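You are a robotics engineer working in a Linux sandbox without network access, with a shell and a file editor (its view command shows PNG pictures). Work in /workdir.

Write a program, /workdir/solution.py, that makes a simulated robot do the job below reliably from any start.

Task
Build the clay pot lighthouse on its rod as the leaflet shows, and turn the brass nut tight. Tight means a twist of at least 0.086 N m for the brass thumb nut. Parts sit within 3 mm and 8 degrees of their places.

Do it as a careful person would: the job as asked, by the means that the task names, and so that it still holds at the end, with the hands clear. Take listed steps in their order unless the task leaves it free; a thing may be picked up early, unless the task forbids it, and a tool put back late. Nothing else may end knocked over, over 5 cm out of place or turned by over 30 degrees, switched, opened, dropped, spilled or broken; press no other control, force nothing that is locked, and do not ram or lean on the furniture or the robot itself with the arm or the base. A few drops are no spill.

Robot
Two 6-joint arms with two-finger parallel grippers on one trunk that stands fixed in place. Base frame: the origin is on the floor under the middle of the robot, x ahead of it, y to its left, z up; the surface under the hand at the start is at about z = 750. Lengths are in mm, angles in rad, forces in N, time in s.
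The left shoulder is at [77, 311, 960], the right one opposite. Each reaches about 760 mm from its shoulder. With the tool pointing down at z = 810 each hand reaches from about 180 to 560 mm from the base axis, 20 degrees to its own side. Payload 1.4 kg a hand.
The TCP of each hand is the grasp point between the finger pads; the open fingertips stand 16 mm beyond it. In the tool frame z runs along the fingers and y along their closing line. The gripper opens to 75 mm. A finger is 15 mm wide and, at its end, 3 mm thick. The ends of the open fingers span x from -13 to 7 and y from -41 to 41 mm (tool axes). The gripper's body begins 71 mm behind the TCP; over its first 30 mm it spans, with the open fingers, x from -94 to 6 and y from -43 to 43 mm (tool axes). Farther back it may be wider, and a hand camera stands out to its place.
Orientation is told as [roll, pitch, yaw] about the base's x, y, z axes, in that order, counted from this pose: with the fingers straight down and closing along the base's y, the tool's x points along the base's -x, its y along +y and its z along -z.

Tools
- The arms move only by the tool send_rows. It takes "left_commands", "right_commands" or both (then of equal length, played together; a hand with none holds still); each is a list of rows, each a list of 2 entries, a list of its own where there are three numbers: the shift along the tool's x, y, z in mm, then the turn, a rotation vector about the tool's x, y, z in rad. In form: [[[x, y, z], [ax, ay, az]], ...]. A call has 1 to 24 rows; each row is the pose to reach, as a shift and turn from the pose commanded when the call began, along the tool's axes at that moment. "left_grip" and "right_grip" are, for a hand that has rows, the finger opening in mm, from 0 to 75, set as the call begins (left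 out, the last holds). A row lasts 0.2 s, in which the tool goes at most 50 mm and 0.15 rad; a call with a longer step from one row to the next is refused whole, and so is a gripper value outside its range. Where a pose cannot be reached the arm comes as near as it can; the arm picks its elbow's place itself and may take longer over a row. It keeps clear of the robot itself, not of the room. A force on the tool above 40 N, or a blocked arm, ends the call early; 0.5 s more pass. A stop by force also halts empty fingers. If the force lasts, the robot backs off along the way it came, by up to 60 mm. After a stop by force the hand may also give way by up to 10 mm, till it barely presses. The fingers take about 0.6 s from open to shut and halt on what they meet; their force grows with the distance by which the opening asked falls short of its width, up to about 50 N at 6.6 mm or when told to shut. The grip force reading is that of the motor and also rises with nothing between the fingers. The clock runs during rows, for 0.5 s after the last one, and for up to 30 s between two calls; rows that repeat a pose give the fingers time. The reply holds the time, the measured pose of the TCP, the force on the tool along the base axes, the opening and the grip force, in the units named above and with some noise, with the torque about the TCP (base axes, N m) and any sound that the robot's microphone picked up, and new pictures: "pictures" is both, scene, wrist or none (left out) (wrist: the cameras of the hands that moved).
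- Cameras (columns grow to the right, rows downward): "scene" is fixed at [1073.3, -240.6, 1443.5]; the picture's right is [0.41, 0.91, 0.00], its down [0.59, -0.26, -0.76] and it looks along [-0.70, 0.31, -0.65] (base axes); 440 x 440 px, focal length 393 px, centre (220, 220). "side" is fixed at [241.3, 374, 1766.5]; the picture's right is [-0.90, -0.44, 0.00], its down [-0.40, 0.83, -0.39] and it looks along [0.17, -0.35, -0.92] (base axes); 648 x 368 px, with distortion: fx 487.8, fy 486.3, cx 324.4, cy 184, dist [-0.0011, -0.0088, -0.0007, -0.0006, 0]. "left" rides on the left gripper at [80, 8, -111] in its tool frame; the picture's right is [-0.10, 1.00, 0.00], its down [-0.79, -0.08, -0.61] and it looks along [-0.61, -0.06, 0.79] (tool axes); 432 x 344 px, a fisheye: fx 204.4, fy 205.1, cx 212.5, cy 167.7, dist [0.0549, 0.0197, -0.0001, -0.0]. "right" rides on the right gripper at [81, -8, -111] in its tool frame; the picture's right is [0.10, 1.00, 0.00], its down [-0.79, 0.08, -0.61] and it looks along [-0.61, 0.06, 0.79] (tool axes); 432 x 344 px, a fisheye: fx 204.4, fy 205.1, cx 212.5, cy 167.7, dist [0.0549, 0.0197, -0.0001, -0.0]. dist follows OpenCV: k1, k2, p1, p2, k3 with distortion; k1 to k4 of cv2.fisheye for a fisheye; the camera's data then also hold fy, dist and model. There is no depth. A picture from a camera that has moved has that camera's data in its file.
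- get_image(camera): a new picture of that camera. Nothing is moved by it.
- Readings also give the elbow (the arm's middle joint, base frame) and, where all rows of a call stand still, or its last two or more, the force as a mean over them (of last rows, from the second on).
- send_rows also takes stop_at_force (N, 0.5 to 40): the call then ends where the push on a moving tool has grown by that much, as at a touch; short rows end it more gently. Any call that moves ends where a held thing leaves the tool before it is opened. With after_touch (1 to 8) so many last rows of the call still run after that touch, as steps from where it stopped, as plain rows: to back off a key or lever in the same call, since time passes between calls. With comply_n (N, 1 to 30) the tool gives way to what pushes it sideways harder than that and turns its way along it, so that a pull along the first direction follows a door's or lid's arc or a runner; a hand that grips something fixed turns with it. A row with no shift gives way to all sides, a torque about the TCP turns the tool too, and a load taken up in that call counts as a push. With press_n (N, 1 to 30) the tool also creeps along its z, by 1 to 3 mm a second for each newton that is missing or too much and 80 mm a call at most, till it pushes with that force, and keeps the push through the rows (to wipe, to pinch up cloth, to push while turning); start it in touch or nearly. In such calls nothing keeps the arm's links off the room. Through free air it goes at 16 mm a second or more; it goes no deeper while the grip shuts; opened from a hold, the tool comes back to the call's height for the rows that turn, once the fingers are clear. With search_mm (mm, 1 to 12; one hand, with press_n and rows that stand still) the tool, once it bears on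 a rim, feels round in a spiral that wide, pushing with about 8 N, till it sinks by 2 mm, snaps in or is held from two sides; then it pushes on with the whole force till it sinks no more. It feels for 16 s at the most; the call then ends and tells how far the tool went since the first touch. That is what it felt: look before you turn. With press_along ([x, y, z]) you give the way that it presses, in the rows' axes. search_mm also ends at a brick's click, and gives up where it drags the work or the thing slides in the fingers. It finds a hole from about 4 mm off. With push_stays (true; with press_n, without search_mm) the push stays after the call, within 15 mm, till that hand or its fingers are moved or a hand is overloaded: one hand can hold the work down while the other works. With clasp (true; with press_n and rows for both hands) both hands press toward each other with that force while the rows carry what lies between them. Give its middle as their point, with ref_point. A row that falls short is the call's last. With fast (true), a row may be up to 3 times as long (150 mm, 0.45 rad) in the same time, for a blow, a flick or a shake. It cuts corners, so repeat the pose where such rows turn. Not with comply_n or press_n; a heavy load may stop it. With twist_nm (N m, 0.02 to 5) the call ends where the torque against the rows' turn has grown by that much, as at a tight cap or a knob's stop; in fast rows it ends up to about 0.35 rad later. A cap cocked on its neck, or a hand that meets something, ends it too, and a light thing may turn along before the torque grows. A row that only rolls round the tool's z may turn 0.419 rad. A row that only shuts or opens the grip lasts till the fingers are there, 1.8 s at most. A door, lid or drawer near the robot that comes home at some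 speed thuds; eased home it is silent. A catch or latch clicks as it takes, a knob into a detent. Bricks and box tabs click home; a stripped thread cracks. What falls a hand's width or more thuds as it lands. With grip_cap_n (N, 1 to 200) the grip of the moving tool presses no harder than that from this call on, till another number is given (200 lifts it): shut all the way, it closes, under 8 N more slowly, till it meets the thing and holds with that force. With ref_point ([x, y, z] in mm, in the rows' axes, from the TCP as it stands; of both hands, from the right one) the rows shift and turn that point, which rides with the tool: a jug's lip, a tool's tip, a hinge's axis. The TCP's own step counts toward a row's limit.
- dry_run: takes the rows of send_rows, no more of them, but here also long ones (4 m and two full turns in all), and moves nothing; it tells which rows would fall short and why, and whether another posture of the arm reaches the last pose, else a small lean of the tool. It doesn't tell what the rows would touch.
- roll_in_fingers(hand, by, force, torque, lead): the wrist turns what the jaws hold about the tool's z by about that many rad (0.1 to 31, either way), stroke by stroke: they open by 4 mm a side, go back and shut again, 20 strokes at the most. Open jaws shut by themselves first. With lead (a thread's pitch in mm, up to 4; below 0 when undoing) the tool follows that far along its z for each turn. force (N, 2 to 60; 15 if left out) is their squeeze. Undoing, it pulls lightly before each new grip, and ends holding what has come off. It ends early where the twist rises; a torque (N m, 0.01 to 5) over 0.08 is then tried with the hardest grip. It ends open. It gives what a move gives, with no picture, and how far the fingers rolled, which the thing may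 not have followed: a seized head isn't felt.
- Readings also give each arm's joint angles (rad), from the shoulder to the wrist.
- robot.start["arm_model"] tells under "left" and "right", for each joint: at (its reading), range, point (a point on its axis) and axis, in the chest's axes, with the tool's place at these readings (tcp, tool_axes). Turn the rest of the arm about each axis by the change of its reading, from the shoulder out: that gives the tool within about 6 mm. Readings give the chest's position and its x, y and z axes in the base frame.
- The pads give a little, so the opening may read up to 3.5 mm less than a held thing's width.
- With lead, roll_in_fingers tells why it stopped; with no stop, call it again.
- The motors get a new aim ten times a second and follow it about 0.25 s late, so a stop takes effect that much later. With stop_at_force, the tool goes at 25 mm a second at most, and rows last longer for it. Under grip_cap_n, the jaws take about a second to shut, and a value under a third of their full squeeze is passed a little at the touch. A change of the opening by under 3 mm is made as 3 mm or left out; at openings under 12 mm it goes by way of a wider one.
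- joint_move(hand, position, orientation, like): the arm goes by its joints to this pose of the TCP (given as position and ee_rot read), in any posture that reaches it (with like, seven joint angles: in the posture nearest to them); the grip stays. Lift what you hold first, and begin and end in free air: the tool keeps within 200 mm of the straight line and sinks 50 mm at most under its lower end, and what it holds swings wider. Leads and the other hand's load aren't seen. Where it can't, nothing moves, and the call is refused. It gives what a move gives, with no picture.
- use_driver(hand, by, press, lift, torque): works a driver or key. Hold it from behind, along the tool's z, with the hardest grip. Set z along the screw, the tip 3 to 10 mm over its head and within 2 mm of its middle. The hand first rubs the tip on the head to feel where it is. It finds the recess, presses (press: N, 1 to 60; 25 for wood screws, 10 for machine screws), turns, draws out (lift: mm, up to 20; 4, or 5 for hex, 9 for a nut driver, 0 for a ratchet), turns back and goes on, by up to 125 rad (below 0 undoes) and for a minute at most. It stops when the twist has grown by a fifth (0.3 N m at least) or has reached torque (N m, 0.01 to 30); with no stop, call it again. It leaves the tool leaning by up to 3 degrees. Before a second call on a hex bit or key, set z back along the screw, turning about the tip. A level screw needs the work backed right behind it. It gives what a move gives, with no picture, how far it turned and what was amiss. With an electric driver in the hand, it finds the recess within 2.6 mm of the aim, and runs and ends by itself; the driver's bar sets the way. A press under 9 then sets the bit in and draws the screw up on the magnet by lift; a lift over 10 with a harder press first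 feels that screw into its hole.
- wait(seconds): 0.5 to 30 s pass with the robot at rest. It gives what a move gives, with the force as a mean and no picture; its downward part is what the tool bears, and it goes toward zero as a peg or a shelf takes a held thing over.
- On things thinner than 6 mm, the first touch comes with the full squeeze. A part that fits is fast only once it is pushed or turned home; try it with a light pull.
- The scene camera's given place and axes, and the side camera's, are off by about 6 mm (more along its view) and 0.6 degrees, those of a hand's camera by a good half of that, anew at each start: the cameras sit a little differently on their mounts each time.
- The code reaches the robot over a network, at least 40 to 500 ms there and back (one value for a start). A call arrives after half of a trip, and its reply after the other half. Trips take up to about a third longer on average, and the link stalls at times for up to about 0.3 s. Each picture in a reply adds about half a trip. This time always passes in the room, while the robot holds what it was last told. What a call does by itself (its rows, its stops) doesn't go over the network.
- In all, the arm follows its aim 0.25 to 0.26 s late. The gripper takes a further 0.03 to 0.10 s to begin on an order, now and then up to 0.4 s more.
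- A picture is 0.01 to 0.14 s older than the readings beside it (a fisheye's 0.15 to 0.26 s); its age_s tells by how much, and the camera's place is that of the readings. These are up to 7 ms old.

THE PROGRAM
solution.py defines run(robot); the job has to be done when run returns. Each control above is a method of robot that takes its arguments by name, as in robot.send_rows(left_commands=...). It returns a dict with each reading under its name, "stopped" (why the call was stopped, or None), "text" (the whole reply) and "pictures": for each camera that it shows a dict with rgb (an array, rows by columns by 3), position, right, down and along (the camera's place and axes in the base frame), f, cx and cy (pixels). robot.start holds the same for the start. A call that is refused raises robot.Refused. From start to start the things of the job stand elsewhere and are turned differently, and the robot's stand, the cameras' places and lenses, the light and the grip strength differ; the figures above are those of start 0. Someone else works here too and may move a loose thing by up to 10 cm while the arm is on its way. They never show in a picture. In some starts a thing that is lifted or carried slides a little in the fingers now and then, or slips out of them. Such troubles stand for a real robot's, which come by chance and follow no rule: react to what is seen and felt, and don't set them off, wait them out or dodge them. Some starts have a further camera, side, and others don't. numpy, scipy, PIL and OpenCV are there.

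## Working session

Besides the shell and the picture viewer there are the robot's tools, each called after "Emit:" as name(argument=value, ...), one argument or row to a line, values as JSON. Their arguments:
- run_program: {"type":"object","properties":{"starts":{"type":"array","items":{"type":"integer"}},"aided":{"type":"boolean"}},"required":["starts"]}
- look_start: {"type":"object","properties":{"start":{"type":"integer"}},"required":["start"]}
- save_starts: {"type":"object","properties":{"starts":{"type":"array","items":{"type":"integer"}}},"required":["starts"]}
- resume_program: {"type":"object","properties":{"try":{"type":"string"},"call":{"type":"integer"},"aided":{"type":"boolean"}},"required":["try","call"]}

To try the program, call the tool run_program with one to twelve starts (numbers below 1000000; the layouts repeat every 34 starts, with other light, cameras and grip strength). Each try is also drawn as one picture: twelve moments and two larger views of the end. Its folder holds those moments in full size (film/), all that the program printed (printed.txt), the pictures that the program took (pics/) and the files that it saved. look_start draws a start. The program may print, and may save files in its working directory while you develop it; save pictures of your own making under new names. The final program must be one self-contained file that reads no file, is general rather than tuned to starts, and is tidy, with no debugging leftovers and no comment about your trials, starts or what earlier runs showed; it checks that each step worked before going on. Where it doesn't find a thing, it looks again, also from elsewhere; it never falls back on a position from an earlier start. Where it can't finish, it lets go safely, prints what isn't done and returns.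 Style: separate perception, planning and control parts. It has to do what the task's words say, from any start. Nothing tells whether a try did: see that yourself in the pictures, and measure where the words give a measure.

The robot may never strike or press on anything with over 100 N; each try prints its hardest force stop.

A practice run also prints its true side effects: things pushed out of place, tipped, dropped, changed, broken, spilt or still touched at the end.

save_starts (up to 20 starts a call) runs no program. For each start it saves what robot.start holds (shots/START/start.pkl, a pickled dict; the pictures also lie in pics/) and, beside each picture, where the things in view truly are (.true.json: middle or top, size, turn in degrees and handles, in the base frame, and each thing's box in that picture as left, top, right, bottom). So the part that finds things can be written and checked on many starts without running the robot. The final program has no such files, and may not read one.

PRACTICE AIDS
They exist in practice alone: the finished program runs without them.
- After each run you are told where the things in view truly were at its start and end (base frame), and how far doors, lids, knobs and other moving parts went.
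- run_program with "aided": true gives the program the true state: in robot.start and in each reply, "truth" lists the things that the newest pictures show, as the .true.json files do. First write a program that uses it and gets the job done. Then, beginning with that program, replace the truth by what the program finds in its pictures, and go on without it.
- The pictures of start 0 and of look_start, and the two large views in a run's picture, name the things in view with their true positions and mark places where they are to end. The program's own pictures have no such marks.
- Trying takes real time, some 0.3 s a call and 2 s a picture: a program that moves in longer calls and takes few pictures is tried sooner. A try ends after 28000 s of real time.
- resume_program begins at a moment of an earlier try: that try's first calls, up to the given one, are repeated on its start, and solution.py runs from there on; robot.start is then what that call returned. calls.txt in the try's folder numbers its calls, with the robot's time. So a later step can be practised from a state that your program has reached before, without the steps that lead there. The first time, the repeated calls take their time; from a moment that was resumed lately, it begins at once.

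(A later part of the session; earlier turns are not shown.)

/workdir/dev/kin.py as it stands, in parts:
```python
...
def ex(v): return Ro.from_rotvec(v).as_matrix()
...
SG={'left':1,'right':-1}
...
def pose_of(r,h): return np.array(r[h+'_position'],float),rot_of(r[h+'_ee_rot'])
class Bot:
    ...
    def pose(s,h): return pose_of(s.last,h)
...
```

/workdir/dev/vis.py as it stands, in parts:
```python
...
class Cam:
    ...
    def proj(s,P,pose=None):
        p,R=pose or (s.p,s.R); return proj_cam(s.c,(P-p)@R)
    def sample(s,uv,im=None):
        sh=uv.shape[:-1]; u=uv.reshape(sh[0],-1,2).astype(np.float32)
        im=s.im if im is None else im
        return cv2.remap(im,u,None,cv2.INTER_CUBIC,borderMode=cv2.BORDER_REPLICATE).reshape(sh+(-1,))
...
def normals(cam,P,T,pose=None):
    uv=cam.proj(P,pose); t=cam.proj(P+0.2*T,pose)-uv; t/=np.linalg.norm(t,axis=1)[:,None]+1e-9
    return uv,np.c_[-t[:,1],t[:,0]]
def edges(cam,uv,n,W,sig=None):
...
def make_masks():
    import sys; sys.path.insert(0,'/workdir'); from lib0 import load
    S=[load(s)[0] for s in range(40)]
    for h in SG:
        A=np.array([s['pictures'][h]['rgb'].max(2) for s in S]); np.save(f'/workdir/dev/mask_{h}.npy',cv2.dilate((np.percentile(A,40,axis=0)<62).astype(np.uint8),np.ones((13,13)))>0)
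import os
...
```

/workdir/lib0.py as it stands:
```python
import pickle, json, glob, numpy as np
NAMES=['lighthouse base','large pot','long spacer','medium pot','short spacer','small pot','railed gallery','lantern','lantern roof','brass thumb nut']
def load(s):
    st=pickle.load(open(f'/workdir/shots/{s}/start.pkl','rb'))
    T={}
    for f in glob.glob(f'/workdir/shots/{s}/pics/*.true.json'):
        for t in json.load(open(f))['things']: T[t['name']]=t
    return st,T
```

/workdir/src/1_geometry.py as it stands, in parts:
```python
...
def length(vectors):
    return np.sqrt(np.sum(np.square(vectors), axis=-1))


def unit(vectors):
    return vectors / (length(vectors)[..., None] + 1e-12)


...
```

Emit:
run_program(
  starts=[2,6,13,17],
  aided=true,
)

```text
start 2: the program ran to its end; ended at 20 s after 7 calls; force stops 0; side effects: none; picture: runs/021_start2/film.png
truly, at the start (base frame, mm): lighthouse base middle [395.0, -10.0, 866.0], turned -90.0 degrees; large pot middle [328.0, 354.0, 787.0], turned 14.0 degrees; long spacer middle [402.0, 149.0, 779.0], turned -117.0 degrees; medium pot middle [518.0, -96.0, 784.0], turned -7.0 degrees; short spacer middle [551.0, -207.0, 759.0], turned 90.0 degrees; small pot middle [234.0, 103.0, 779.0], turned -163.0 degrees; railed gallery middle [284.0, -92.0, 767.0], turned 96.0 degrees; lantern middle [532.0, 12.0, 772.0], turned -143.0 degrees; lantern roof middle [272.0, 2.0, 768.0], turned -133.0 degrees; brass thumb nut middle [221.0, -262.0, 768.0], turned -162.0 degrees; green project board middle [365.0, -10.0, 754.0], turned -90.0 degrees; pot lighthouse leaflet middle [665.0, -50.0, 883.0], turned -90.0 degrees; statice sprig middle [491.0, 449.0, 793.0], turned 180.0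 degrees; seed head middle [506.0, 446.0, 794.0], turned 180.0 degrees; small cotton boll middle [487.0, 459.0, 788.0], turned 180.0 degrees; straw flower middle [520.0, 454.0, 799.0], turned 180.0 degrees
truly, at the end (base frame, mm): lighthouse base middle [395.0, -10.0, 866.0], turned -90.0 degrees; large pot middle [328.0, 354.0, 787.0], turned 14.0 degrees; long spacer middle [402.0, 149.0, 779.0], turned -117.0 degrees; medium pot middle [518.0, -96.0, 784.0], turned -7.0 degrees; short spacer middle [551.0, -207.0, 759.0], turned 90.0 degrees; small pot middle [234.0, 103.0, 779.0], turned -163.0 degrees; railed gallery middle [284.0, -92.0, 767.0], turned 96.0 degrees; lantern middle [532.0, 12.0, 772.0], turned -143.0 degrees; lantern roof middle [272.0, 2.0, 768.0], turned -133.0 degrees; brass thumb nut middle [221.0, -262.0, 768.0], turned -162.0 degrees; statice sprig middle [491.0, 449.0, 793.0], turned 180.0 degrees; seed head middle [506.0, 446.0, 794.0], turned 180.0 degrees; small cotton boll middle [487.0, 459.0, 788.0], turned 180.0 degrees; straw flower middle [520.0, 454.0, 799.0], turned 180.0 degrees; bunny tail middle [504.0, 473.0, 799.0], turned 180.0 degrees; berry sprig middle [528.0, 465.0, 795.0], turned 180.0 degrees
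None time: 1.0
left_position: [311.2, 119.8, 1024.0]
left_ee_rot: [-0.011, -0.003, -0.003]
left_force: [-1.6, 1.6, -0.8]
left_moment: [-0.01, -0.01, 0.0]
left_gripper_width: 75.0
left_finger_force: 0.0
left_joint angles: [0.545, 0.297, 0.0, 1.307, 1.531, 1.564, 0.541]
left_elbow: [143.0, 250.1, 1211.8]
l
real 1214 1256 19.8 [['right', 'left'], ['scene', 'right', 'left']]

start 6: the program ran to its end; ended at 18 s after 7 calls; force stops 0; side effects: none; picture: runs/021_start6/film.png
truly, at the start (base frame, mm): lighthouse base middle [381.0, -268.0, 866.0], turned -33.0 degrees; large pot middle [600.0, 113.0, 788.0], turned 136.0 degrees; long spacer middle [670.0, -3.0, 779.0], turned 129.0 degrees; medium pot middle [305.0, -118.0, 784.0], turned -28.0 degrees; short spacer middle [172.0, -478.0, 766.0], turned -120.0 degrees; small pot middle [489.0, 140.0, 779.0], turned -59.0 degrees; railed gallery middle [318.0, -373.0, 767.0], turned -143.0 degrees; lantern middle [680.0, -64.0, 772.0], turned -9.0 degrees; lantern roof middle [292.0, 19.0, 766.0], turned 81.0 degrees; brass thumb nut middle [231.0, -395.0, 768.0], turned 134.0 degrees; green project board middle [363.0, -159.0, 754.0], turned -135.0 degrees; pot lighthouse leaflet middle [528.0, -400.0, 883.0], turned -134.0 degrees
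truly, at the end (base frame, mm): lighthouse base middle [381.0, -268.0, 866.0], turned -33.0 degrees; large pot middle [600.0, 113.0, 788.0], turned 136.0 degrees; long spacer middle [670.0, -3.0, 779.0], turned 129.0 degrees; medium pot middle [305.0, -118.0, 784.0], turned -28.0 degrees; short spacer middle [172.0, -478.0, 766.0], turned -120.0 degrees; small pot middle [489.0, 140.0, 779.0], turned -59.0 degrees; railed gallery middle [318.0, -373.0, 767.0], turned -143.0 degrees; lantern middle [680.0, -64.0, 772.0], turned -9.0 degrees; lantern roof middle [292.0, 19.0, 766.0], turned 81.0 degrees; brass thumb nut middle [231.0, -395.0, 768.0], turned 134.0 degrees; pot lighthouse leaflet middle [528.0, -400.0, 883.0], turned -134.0 degrees; green project board middle [363.0, -159.0, 754.0], turned -135.0 degrees
None time: 1.0
left_position: [316.5, 348.6, 1030.5]
left_ee_rot: [0.017, 0.004, -0.002]
left_force: [-0.9, -0.7, -0.9]
left_moment: [-0.02, -0.01, -0.02]
left_gripper_width: 75.0
left_finger_force: 0.1
left_joint angles: [-0.15, 0.141, 0.0, 1.473, 1.529, 1.588, -0.152]
left_elbow: [116.9, 309.0, 1221.2]
real 1214 1254 17.5 [['right', 'left'], ['scene', 'right', 'left']]

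start 13: the program ran to its end; ended at 21 s after 7 calls; force stops 0; side effects: none; picture: runs/021_start13/film.png
truly, at the start (base frame, mm): lighthouse base middle [388.0, 122.0, 866.0], turned 135.0 degrees; large pot middle [594.0, 412.0, 788.0], turned -155.0 degrees; long spacer middle [604.0, 152.0, 767.0], turned -157.0 degrees; medium pot middle [451.0, -100.0, 784.0], turned 17.0 degrees; short spacer middle [349.0, -235.0, 759.0], turned 0.0 degrees; small pot middle [396.0, 426.0, 779.0], turned 165.0 degrees; railed gallery middle [575.0, 50.0, 767.0], turned 176.0 degrees; lantern middle [248.0, 360.0, 772.0], turned -107.0 degrees; lantern roof middle [354.0, 265.0, 768.0], turned -160.0 degrees; brass thumb nut middle [443.0, 269.0, 768.0], turned 179.0 degrees; green project board middle [415.0, 140.0, 754.0], turned -90.0 degrees; pot lighthouse leaflet middle [715.0, 100.0, 883.0], turned -90.0 degrees
truly, at the end (base frame, mm): lighthouse base middle [388.0, 122.0, 866.0], turned 135.0 degrees; large pot middle [594.0, 412.0, 788.0], turned -155.0 degrees; long spacer middle [604.0, 152.0, 767.0], turned -157.0 degrees; medium pot middle [451.0, -100.0, 784.0], turned 17.0 degrees; short spacer middle [349.0, -235.0, 759.0], turned 0.0 degrees; small pot middle [396.0, 426.0, 779.0], turned 165.0 degrees; railed gallery middle [575.0, 50.0, 767.0], turned 176.0 degrees; lantern middle [248.0, 360.0, 772.0], turned -107.0 degrees; lantern roof middle [354.0, 265.0, 768.0], turned -160.0 degrees; brass thumb nut middle [443.0, 269.0, 768.0], turned 179.0 degrees; green project board middle [415.0, 140.0, 754.0], turned -90.0 degrees; statice sprig middle [541.0, 599.0, 793.0], turned 180.0 degrees; seed head middle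 [557.0, 596.0, 794.0], turned 180.0 degrees; small cotton boll middle [537.0, 609.0, 788.0], turned 180.0 degrees; straw flower middle [571.0, 604.0, 799.0], turned 180.0 degrees
None time: 1.3
left_position: [334.6, 214.0, 1029.5]
left_ee_rot: [-0.011, -0.014, 0.002]
left_force: [-1.2, -0.2, 0.4]
left_moment: [-0.01, 0.0, 0.03]
left_gripper_width: 75.0
left_finger_force: 0.1
left_joint angles: [0.26, 0.227, 0.0, 1.372, 1.525, 1.564, 0.262]
left_elbow: [137.1, 280.0, 1217.1]
left
real 1214 1256 20.6 [['right', 'left'], ['scene', 'right', 'left']]

start 17: the program ran to its end; ended at 18 s after 7 calls; force stops 0; side effects: none; picture: runs/021_start17/film.png
truly, at the start (base frame, mm): lighthouse base middle [546.0, 216.0, 866.0], turned -7.0 degrees; large pot middle [366.0, 283.0, 789.0], turned -86.0 degrees; long spacer middle [378.0, 91.0, 779.0], turned 84.0 degrees; medium pot middle [486.0, -177.0, 784.0], turned 163.0 degrees; short spacer middle [634.0, -181.0, 775.0], turned 98.0 degrees; small pot middle [456.0, 432.0, 779.0], turned 84.0 degrees; railed gallery middle [603.0, 2.0, 767.0], turned 20.0 degrees; lantern middle [330.0, 47.0, 772.0], turned 156.0 degrees; lantern roof middle [438.0, -43.0, 768.0], turned -139.0 degrees; brass thumb nut middle [441.0, -269.0, 762.0], turned 7.0 degrees; green project board middle [450.0, 93.0, 754.0], turned -85.0 degrees
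truly, at the end (base frame, mm): lighthouse base middle [546.0, 216.0, 866.0], turned -7.0 degrees; large pot middle [366.0, 283.0, 789.0], turned -86.0 degrees; long spacer middle [378.0, 91.0, 779.0], turned 84.0 degrees; medium pot middle [486.0, -177.0, 784.0], turned 163.0 degrees; short spacer middle [634.0, -181.0, 775.0], turned 98.0 degrees; small pot middle [456.0, 432.0, 779.0], turned 84.0 degrees; railed gallery middle [603.0, 2.0, 767.0], turned 20.0 degrees; lantern middle [330.0, 47.0, 772.0], turned 156.0 degrees; lantern roof middle [438.0, -43.0, 768.0], turned -139.0 degrees; brass thumb nut middle [441.0, -269.0, 762.0], turned 7.0 degrees; green project board middle [450.0, 93.0, 754.0], turned -85.0 degrees; statice sprig middle [591.0, 549.0, 793.0], turned 180.0 degrees
None time: 1.0
left_position: [299.7, 147.4, 1029.6]
left_ee_rot: [-0.01, -0.003, -0.003]
left_force: [-0.1, -0.4, -0.3]
left_moment: [0.03, -0.03, 0.03]
left_gripper_width: 74.9
left_finger_force: 0.0
left_joint angles: [0.489, 0.204, 0.0, 1.401, 1.529, 1.562, 0.485]
left_elbow: [125.0, 264.9, 1218.8]
l
real 1214 1253 17.5 [['right', 'left'], ['scene', 'right', 'left']]
```

```bash
cd /workdir; cat > dev/mont.py <<'E'
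import sys,pickle,cv2,numpy as np
def montage(ims,cols,f='/workdir/v.png',size=(432,344)):
    ims=[cv2.resize(i,size,interpolation=cv2.INTER_AREA) if i.shape[1::-1]!=size else i for i in ims]
    ims+=[ims[0]*0]*(-len(ims)%cols)
    cv2.imwrite(f,np.vstack([np.hstack(ims[i:i+cols]) for i in range(0,len(ims),cols)])[:,:,::-1])
if __name__=='__main__':
    L=pickle.load(open(sys.argv[1]+'/log.pkl','rb'))
    montage([l[2]['pictures'][h]['rgb'] for h in('left','right') for l in L[2:]],4)
E
python3 dev/mont.py runs/021_start13
```

```text
(no output)
```

View /workdir/v.png

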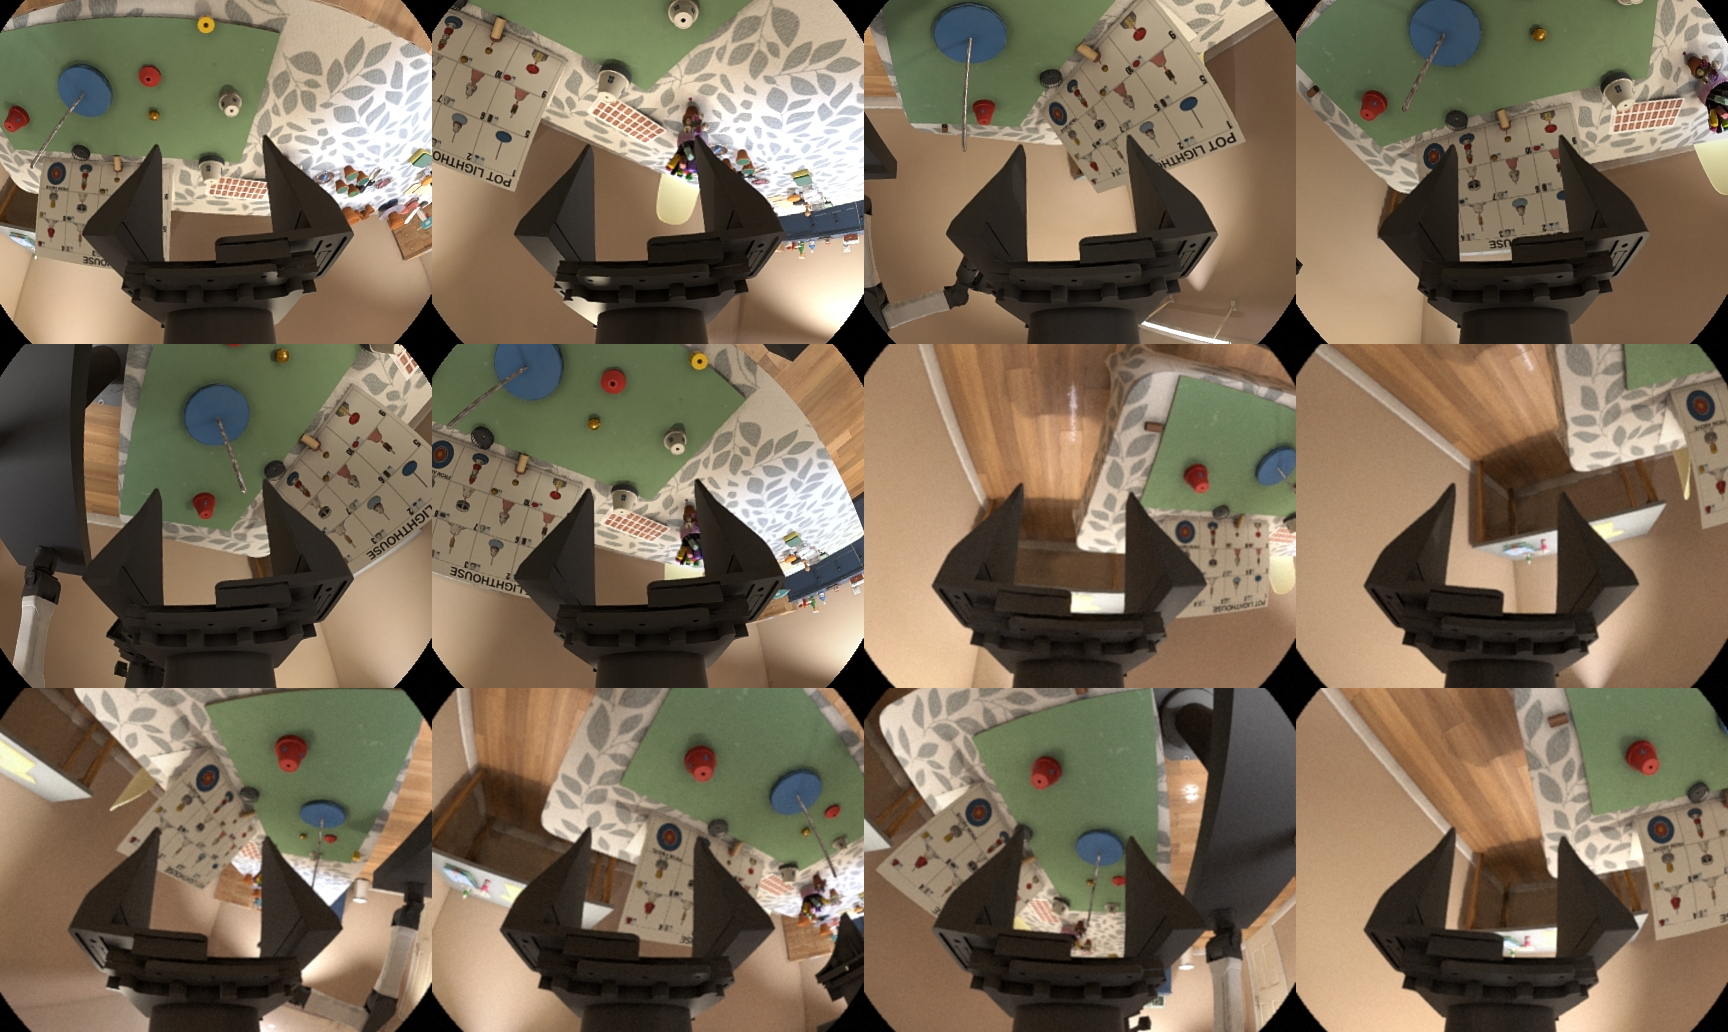

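```bash
cd /workdir; cat > dev/ffit.py <<'E'
import sys,glob; sys.path.insert(0,'/workdir'); sys.path.insert(0,'/workdir/dev')
from vis import *
from lib0 import load
np.set_printoptions(precision=2,suppress=True,linewidth=200)
S=[load(s)[0] for s in range(40)]
D=[]
for s in S:
    for h in SG:
        c=Cam(s['pictures'][h]); p,R=pose_of(s,h); c.p=R.T@(c.p-p); c.R=R.T@c.R; D.append((h,c,75,np.zeros(6)))
ZO=np.array([14,6,-3,-12,-22,-32.]); U=np.array([3,4.4,6,8,12.5,19.]); ZI=np.array([14,6,-4,-18,-34.]); X=np.array([-10,-17.5,-24,-33,-44.])
def pts(sh,w):
    u,x=sh[:6],sh[6:]; P=[];T=[]
    for sg in(-1,1):
        for A in (np.c_[0*ZO+6.5,sg*(w/2+u),ZO],np.c_[x,0*x+sg*w/2,ZI]):
            for a,b in zip(A,A[1:]):
                t=(np.arange(4)+.5)/4; P.append(a+t[:,None]*(b-a)); T.append(np.tile((b-a)/np.linalg.norm(b-a),(4,1)))
    return np.concatenate(P),np.concatenate(T)
sh=np.r_[U,X]
for W in (12,8,5,5,3,3,2,2,2,2):
    for h,c,w,x in D:
        P,T=pts(sh,w); pose=lambda x:(c.p+x[:3],c.R@ex(x[3:])); uv,n=normals(c,P,T,pose(x))
        s=np.arange(-W,W+.1,.5); v=np.minimum(c.sample(uv[:,None]+n[:,None]*s[:,None]).max(2),110)
        if W>4:
            gr=np.abs(v[:,2:]-v[:,:-2]); k=gr.argmax(1); tg=uv+n*s[k+1][:,None]; wt=np.clip(gr.max(1)/8,0,1)
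        else: tg,wt=edges(c,uv,n,W)
        c.f=lambda y,sh,c=c,tg=tg,n=n,wt=wt,w=w:np.r_[wt*((c.proj(pts(sh,w)[0],(c.p+y[:3],c.R@ex(y[3:])))-tg)*n).sum(1)/.5/max(1,W/3),y/[2.5,2.5,2.5,.005,.005,.005]]
        x[:]=least_squares(c.f,x,loss='cauchy',x_scale=[1,1,1,.003,.003,.003],max_nfev=15,args=(sh,)).x
    M=np.array([d[3] for d in D]); m=M.mean(0); st=np.array([c.f(x,sh)[:-6]*.5 for h,c,w,x in D])
    for d in D: d[3][[0,2,4]]-=m[[0,2,4]]
    sh=least_squares(lambda sh:np.concatenate([c.f(x,sh)[:-6] for h,c,w,x in D]),sh,loss='cauchy',max_nfev=4).x
print(W,sh,'mean',M.mean(0)*[1,1,1,57,57,57],'sd',M.std(0)*[1,1,1,57,57,57],'res',np.median(np.abs(st)))
print(np.median(np.abs(st),0).reshape(-1,4).mean(1)); print(M[::2].mean(0)[:3],M[1::2].mean(0)[:3],M[20:22]); pickle.dump(M,open('/workdir/dev/mounts.pkl','wb'))
h,c,w,x=D[4]; im=cv2.resize(c.c['rgb'][130:330,60:370,::-1],None,fx=3,fy=3,interpolation=cv2.INTER_CUBIC); im=(255*(im/255)**.6).astype(np.uint8)
dot=lambda P,col:[cv2.circle(im,(int((u[0]-60+.5)*3),int((u[1]-130+.5)*3)),2,col) for u in c.proj(np.array(P,float),(c.p+x[:3],c.R@ex(x[3:])))]
dot(pts(sh,w)[0],(255,0,255))
dot([(a,s*(37.5+u),z) for s in(-1,1) for a,u,z in[(6.5,3,16),(6.5,0,16),(-9,0,16),(-9,3,16),(6.5,24,-40),(6.5,0,-40),(-58,0,-55),(6.5,24,-59),(6.5,0,-59)]],(0,255,255))
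dot([(a,s*y,z) for s in(-1,1) for a,y,z in[(6,50,-59),(-94,50,-59),(6,50,-75)]],(0,255,0))
cv2.imwrite('/workdir/v.png',im)
E
time python3 dev/ffit.py
```

```text
2 [  2.94   4.37   5.92   7.77  12.07  16.18  -6.24 -13.84 -20.97 -29.81 -40.29] mean [-0.02  0.22  0.01 -0.04  0.12  0.05] sd [2.62 1.92 3.54 0.11 0.32 0.18] res 0.11335587913598547
[0.1  0.09 0.11 0.11 0.1  0.1  0.09 0.19 0.39 0.1  0.08 0.1  0.09 0.1  0.09 0.1  0.18 0.34]
[ 0.05  0.66 -0.91] [-0.09 -0.22  0.93] [[ 0.09 -1.45 -3.76 -0.   -0.    0.  ]
 [ 3.09  0.61 -0.66  0.    0.02 -0.  ]]
real	0m24.729s
user	0m26.890s
sys	0m0.346s
```

View /workdir/v.png

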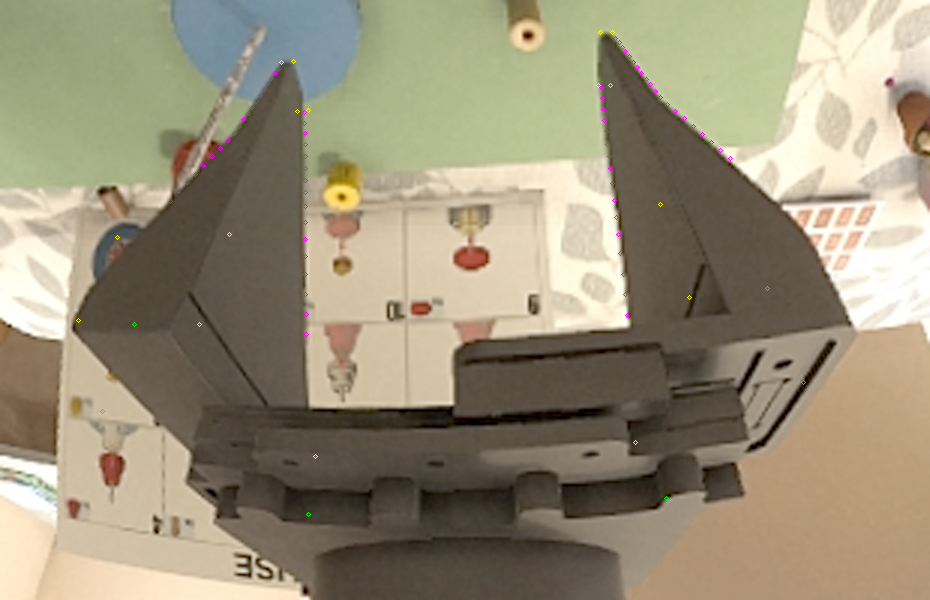

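```bash
cd /workdir; cat > src/2_things.py <<'E'


# --- Shapes -------------------------------------------------------------------

class Solid:
    """A body of revolution, given by (radius, height) corners from foot to top."""

    def __init__(self, *profile):
        self.profile = np.array(profile, float)
        self.radius, self.height = self.profile[:, 0].max(), self.profile[-1, 1]
        self.middle = np.array([0, 0, self.height / 2])
        self.extent = np.hypot(self.radius, self.height / 2)

    def outline(self, eye, step):
        """Points and tangents of the rims and flanks that show as edges from the eye."""
        points, tangents = [], []
        for r, z in self.profile:
            a = np.linspace(0, 2 * np.pi, int(np.clip(2 * np.pi * r / step, 6, 70)), endpoint=False)
            points.append(np.c_[r * np.cos(a), r * np.sin(a), z + 0 * a])
            tangents.append(np.c_[-np.sin(a), np.cos(a), 0 * a])
        for (r0, z0), (r1, z1) in zip(self.profile, self.profile[1:]):
            grazing = (r0 + (r1 - r0) / (z1 - z0) * (eye[2] - z0)) / (np.hypot(eye[0], eye[1]) + 1e-9)
            if z1 - z0 < 1.5 or abs(grazing) >= 1:
                continue
            count = int(np.clip((z1 - z0) / step, 2, 40))
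            share = (np.arange(count)[:, None] + 0.5) / count
            for a in np.arctan2(eye[1], eye[0]) + np.arccos(grazing) * np.array([-1, 1]):
                low, high = (np.array([r * np.cos(a), r * np.sin(a), z]) for r, z in ((r0, z0), (r1, z1)))
                points.append(low + share * (high - low))
                tangents.append(np.tile(unit(high - low), (count, 1)))
        points, tangents = np.vstack(points), np.vstack(tangents)
        seen = ~self.hides(points, eye)
        return points[seen], tangents[seen]

    def skin(self, eye):
        """Points spread over the faces that are turned well toward the eye."""
        corners = np.vstack([(0.4 * self.profile[0, 0], 0), self.profile, (0.4 * self.profile[-1, 0], self.height)])
        a = np.linspace(0, 2 * np.pi, 14, endpoint=False)
        points, area = [], self.radius * (self.radius + self.height)
        for (r0, z0), (r1, z1) in zip(corners, corners[1:]):
            rings = round(5 * (r0 + r1) / 2 * np.hypot(r1 - r0, z1 - z0) / area + 0.2)
            normal = unit(np.c_[(z1 - z0) * np.cos(a), (z1 - z0) * np.sin(a), r0 - r1 + 0 * a])
            for share in (np.arange(rings) + 0.5) / max(rings, 1):
                r, z = r0 + share * (r1 - r0), z0 + share * (z1 - z0)
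                ring = np.c_[r * np.cos(a), r * np.sin(a), z + 0 * a]
                points.append(ring[np.sum(normal * unit(eye - ring), 1) > 0.35])
        return np.vstack(points)

    def hides(self, points, eye):
        """Which of the points this body hides from the eye."""
        way = unit(eye - points)
        nearest = np.sum((self.middle - points) * way, 1)
        first = np.maximum(nearest - self.extent, 0)[:, None]
        span = np.maximum(nearest[:, None] + self.extent - first, 0)
        share = np.linspace(0.02, 1, 28) ** np.where(first > 0, 1, 2)
        ray = points[:, None] + way[:, None] * (first + span * share)[..., None]
        wall = np.interp(ray[..., 2], self.profile[:, 1], self.profile[:, 0], left=0, right=0)
        return np.any(np.hypot(ray[..., 0], ray[..., 1]) < wall - 0.01, axis=1)

    def distance(self, points):
        """About how far the points lie outside the body."""
        wall = np.interp(points[..., 2], self.profile[:, 1], self.profile[:, 0])
        beside = np.hypot(points[..., 0], points[..., 1]) - wall
        beyond = np.abs(points[..., 2] - self.height / 2) - self.height / 2
        return np.minimum(np.maximum(beside, beyond), 0) + np.hypot(np.maximum(beside, 0), np.maximum(beyond, 0))

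    def depth(self, lean):
        """How far the body reaches below its middle when its axis leans so."""
        r, z = self.profile.T
        return np.max(r * abs(np.sin(lean)) + (self.height / 2 - z) * np.cos(lean))


class Lines:
    """A shape that is known by some of its straight edges."""

    def __init__(self, *chains):
        self.chains = [np.array(chain, float) for chain in chains]
        corners = np.vstack(self.chains)
        self.middle = (corners.min(0) + corners.max(0)) / 2
        self.extent = length(corners - self.middle).max()

    def outline(self, eye, step):
        points, tangents = [], []
        for chain in self.chains:
            for a, b in zip(chain, chain[1:]):
                count = int(np.clip(length(b - a) / step, 1, 80))
                points.append(a + (np.arange(count)[:, None] + 0.5) / count * (b - a))
                tangents.append(np.tile(unit(b - a), (count, 1)))
        return np.vstack(points), np.vstack(tangents)


class Box:
    def __init__(self, low, high):
        self.middle, self.half = np.add(high, low) / 2, np.subtract(high, low) / 2

    def distance(self, points):
        out = np.abs(points - self.middle) - self.half
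        return np.minimum(out.max(-1), 0) + length(np.maximum(out, 0))


# --- The gripper, in the tool frame; a finger's y counts from its pad -----------

FINGER_CORNERS = np.array([(6.5, 0, 16), (6.5, 3, 16), (-8, 0, 16), (-8, 3, 16), (6.5, 19, -40),
                           (6.5, 0, -59), (6.5, 24, -59), (-57, 0, -59), (-57, 14, -59)])
FINGER_EDGES = ([(6.5, 2.94, 14), (6.5, 4.37, 6), (6.5, 5.92, -3), (6.5, 7.77, -12), (6.5, 12.07, -22),
                 (6.5, 16.18, -32)], [(-6.24, 0, 14), (-13.84, 0, 6), (-20.97, 0, -4), (-29.81, 0, -18)])
PALM_CORNERS = np.array(list(itertools.product((-94, 6), (-52, 52), (-54, -125))), float)


def on_fingers(points, opening):
    """Points of one finger, told for both fingers at this opening."""
    points = np.array(points, float)
    points[:, 1] += opening / 2
    mirrored = points.copy()
    mirrored[:, 1] *= -1
    return points, mirrored


OPEN_FINGERS = Lines(*(chain for edge in FINGER_EDGES for chain in on_fingers(edge, FULL_OPENING)))


# --- The things of the job ------------------------------------------------------

@dataclass(frozen=True)
class Part:
    name: str
    shape: Solid
    colours: tuple
    seat: float          # height of its foot over the board once it is built in
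    bore: float          # height over its foot at which the rod has to find its hole
    grip: float          # height over its foot at which the fingers take it
    width: float         # the opening read while it is held there
    lean: float          # the hand's best lean from the part's axis, in degrees
    reversible: bool = False


PARTS = (
    Part("large pot", Solid((34, 0), (34, 17.6), (30.3, 18.1), (19.7, 60.5)), ("white", "black"), 16, 56, 41, 54.6, 58),
    Part("long spacer", Solid((9.3, 0), (9.3, 41)), ("tan",), 76, 0, 29, 18.3, 55, True),
    Part("medium pot", Solid((28.6, 0), (28.6, 12), (25.3, 12.5), (16, 49.3)), ("red",), 71, 45, 35, 44.5, 55),
    Part("short spacer", Solid((9.2, 0), (9.2, 31.5)), ("brown",), 121, 0, 23, 18.3, 42, True),
    Part("small pot", Solid((23.1, 0), (23.1, 10.2), (21, 10.6), (13.4, 39.8)), ("white", "black"), 116, 36, 29, 35.6, 42),
    Part("railed gallery", Solid((25.5, 0), (25.5, 15)), ("black",), 156, 0, 19, 51.3, 40),
    Part("lantern", Solid((12.5, 0), (12.5, 25.8)), ("yellow", "black"), 161, 0, 27, 24.9, 40, True),
    Part("lantern roof", Solid((20.7, 0), (20.7, 6.8), (3.6, 16.8)), ("red",), 187, 0, 19, 40.8, 40),
    Part("brass thumb nut", Solid((11.3, 0), (11.3, 10.1), (7.7, 14.4), (2, 17.3)), ("brass",), 205, 0, 19, 22.2, 42),
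)
NUT = PARTS[-1]
ROD_TOP = 213.0
DISC = Solid((59.5, 0), (59.5, 15))
ROD = Solid((2.7, 0), (2.7, ROD_TOP))
STAND = Solid(*DISC.profile, (ROD.radius, DISC.height + 0.1), (ROD.radius, ROD_TOP))
BOARD_TOP, TABLE_TOP = 759.0, 750.0
BOARD_HALF = np.array([170.0, 350.0])     # its x points away from the robot
BOARD = Lines([(*(BOARD_HALF * corner), 0) for corner in ((1, 1), (-1, 1), (-1, -1), (1, -1), (1, 1))])
E
cat > dev/col.py <<'E'
import sys,glob,pickle; sys.path.insert(0,'/workdir'); sys.path.insert(0,'/workdir/dev')
from lib0 import *
import cv2
from mont import montage
ims=[]
for s in (0,5,6,11,19,23,31,36):
    st,T=load(s)
    for c in ('scene','side','left'):
        if c not in st['pictures']: c='right'
        im=st['pictures'][c]['rgb']; f=cv2.GaussianBlur(im.astype(np.float32),(0,0),.7)+8; L=np.log(f)
        g=L[...,1]-np.maximum(L[...,0],L[...,2]); g2=L[...,1]-(.7*L[...,0]+.3*L[...,2])
        o=im.copy(); o[g>.05]=(0,255,0); o[(g2>.1)&(g<=.05)]=(0,255,255); ims.append(o)
montage(ims,6,size=(290,240))
E
python3 dev/col.py
```

```text
(no output)
```

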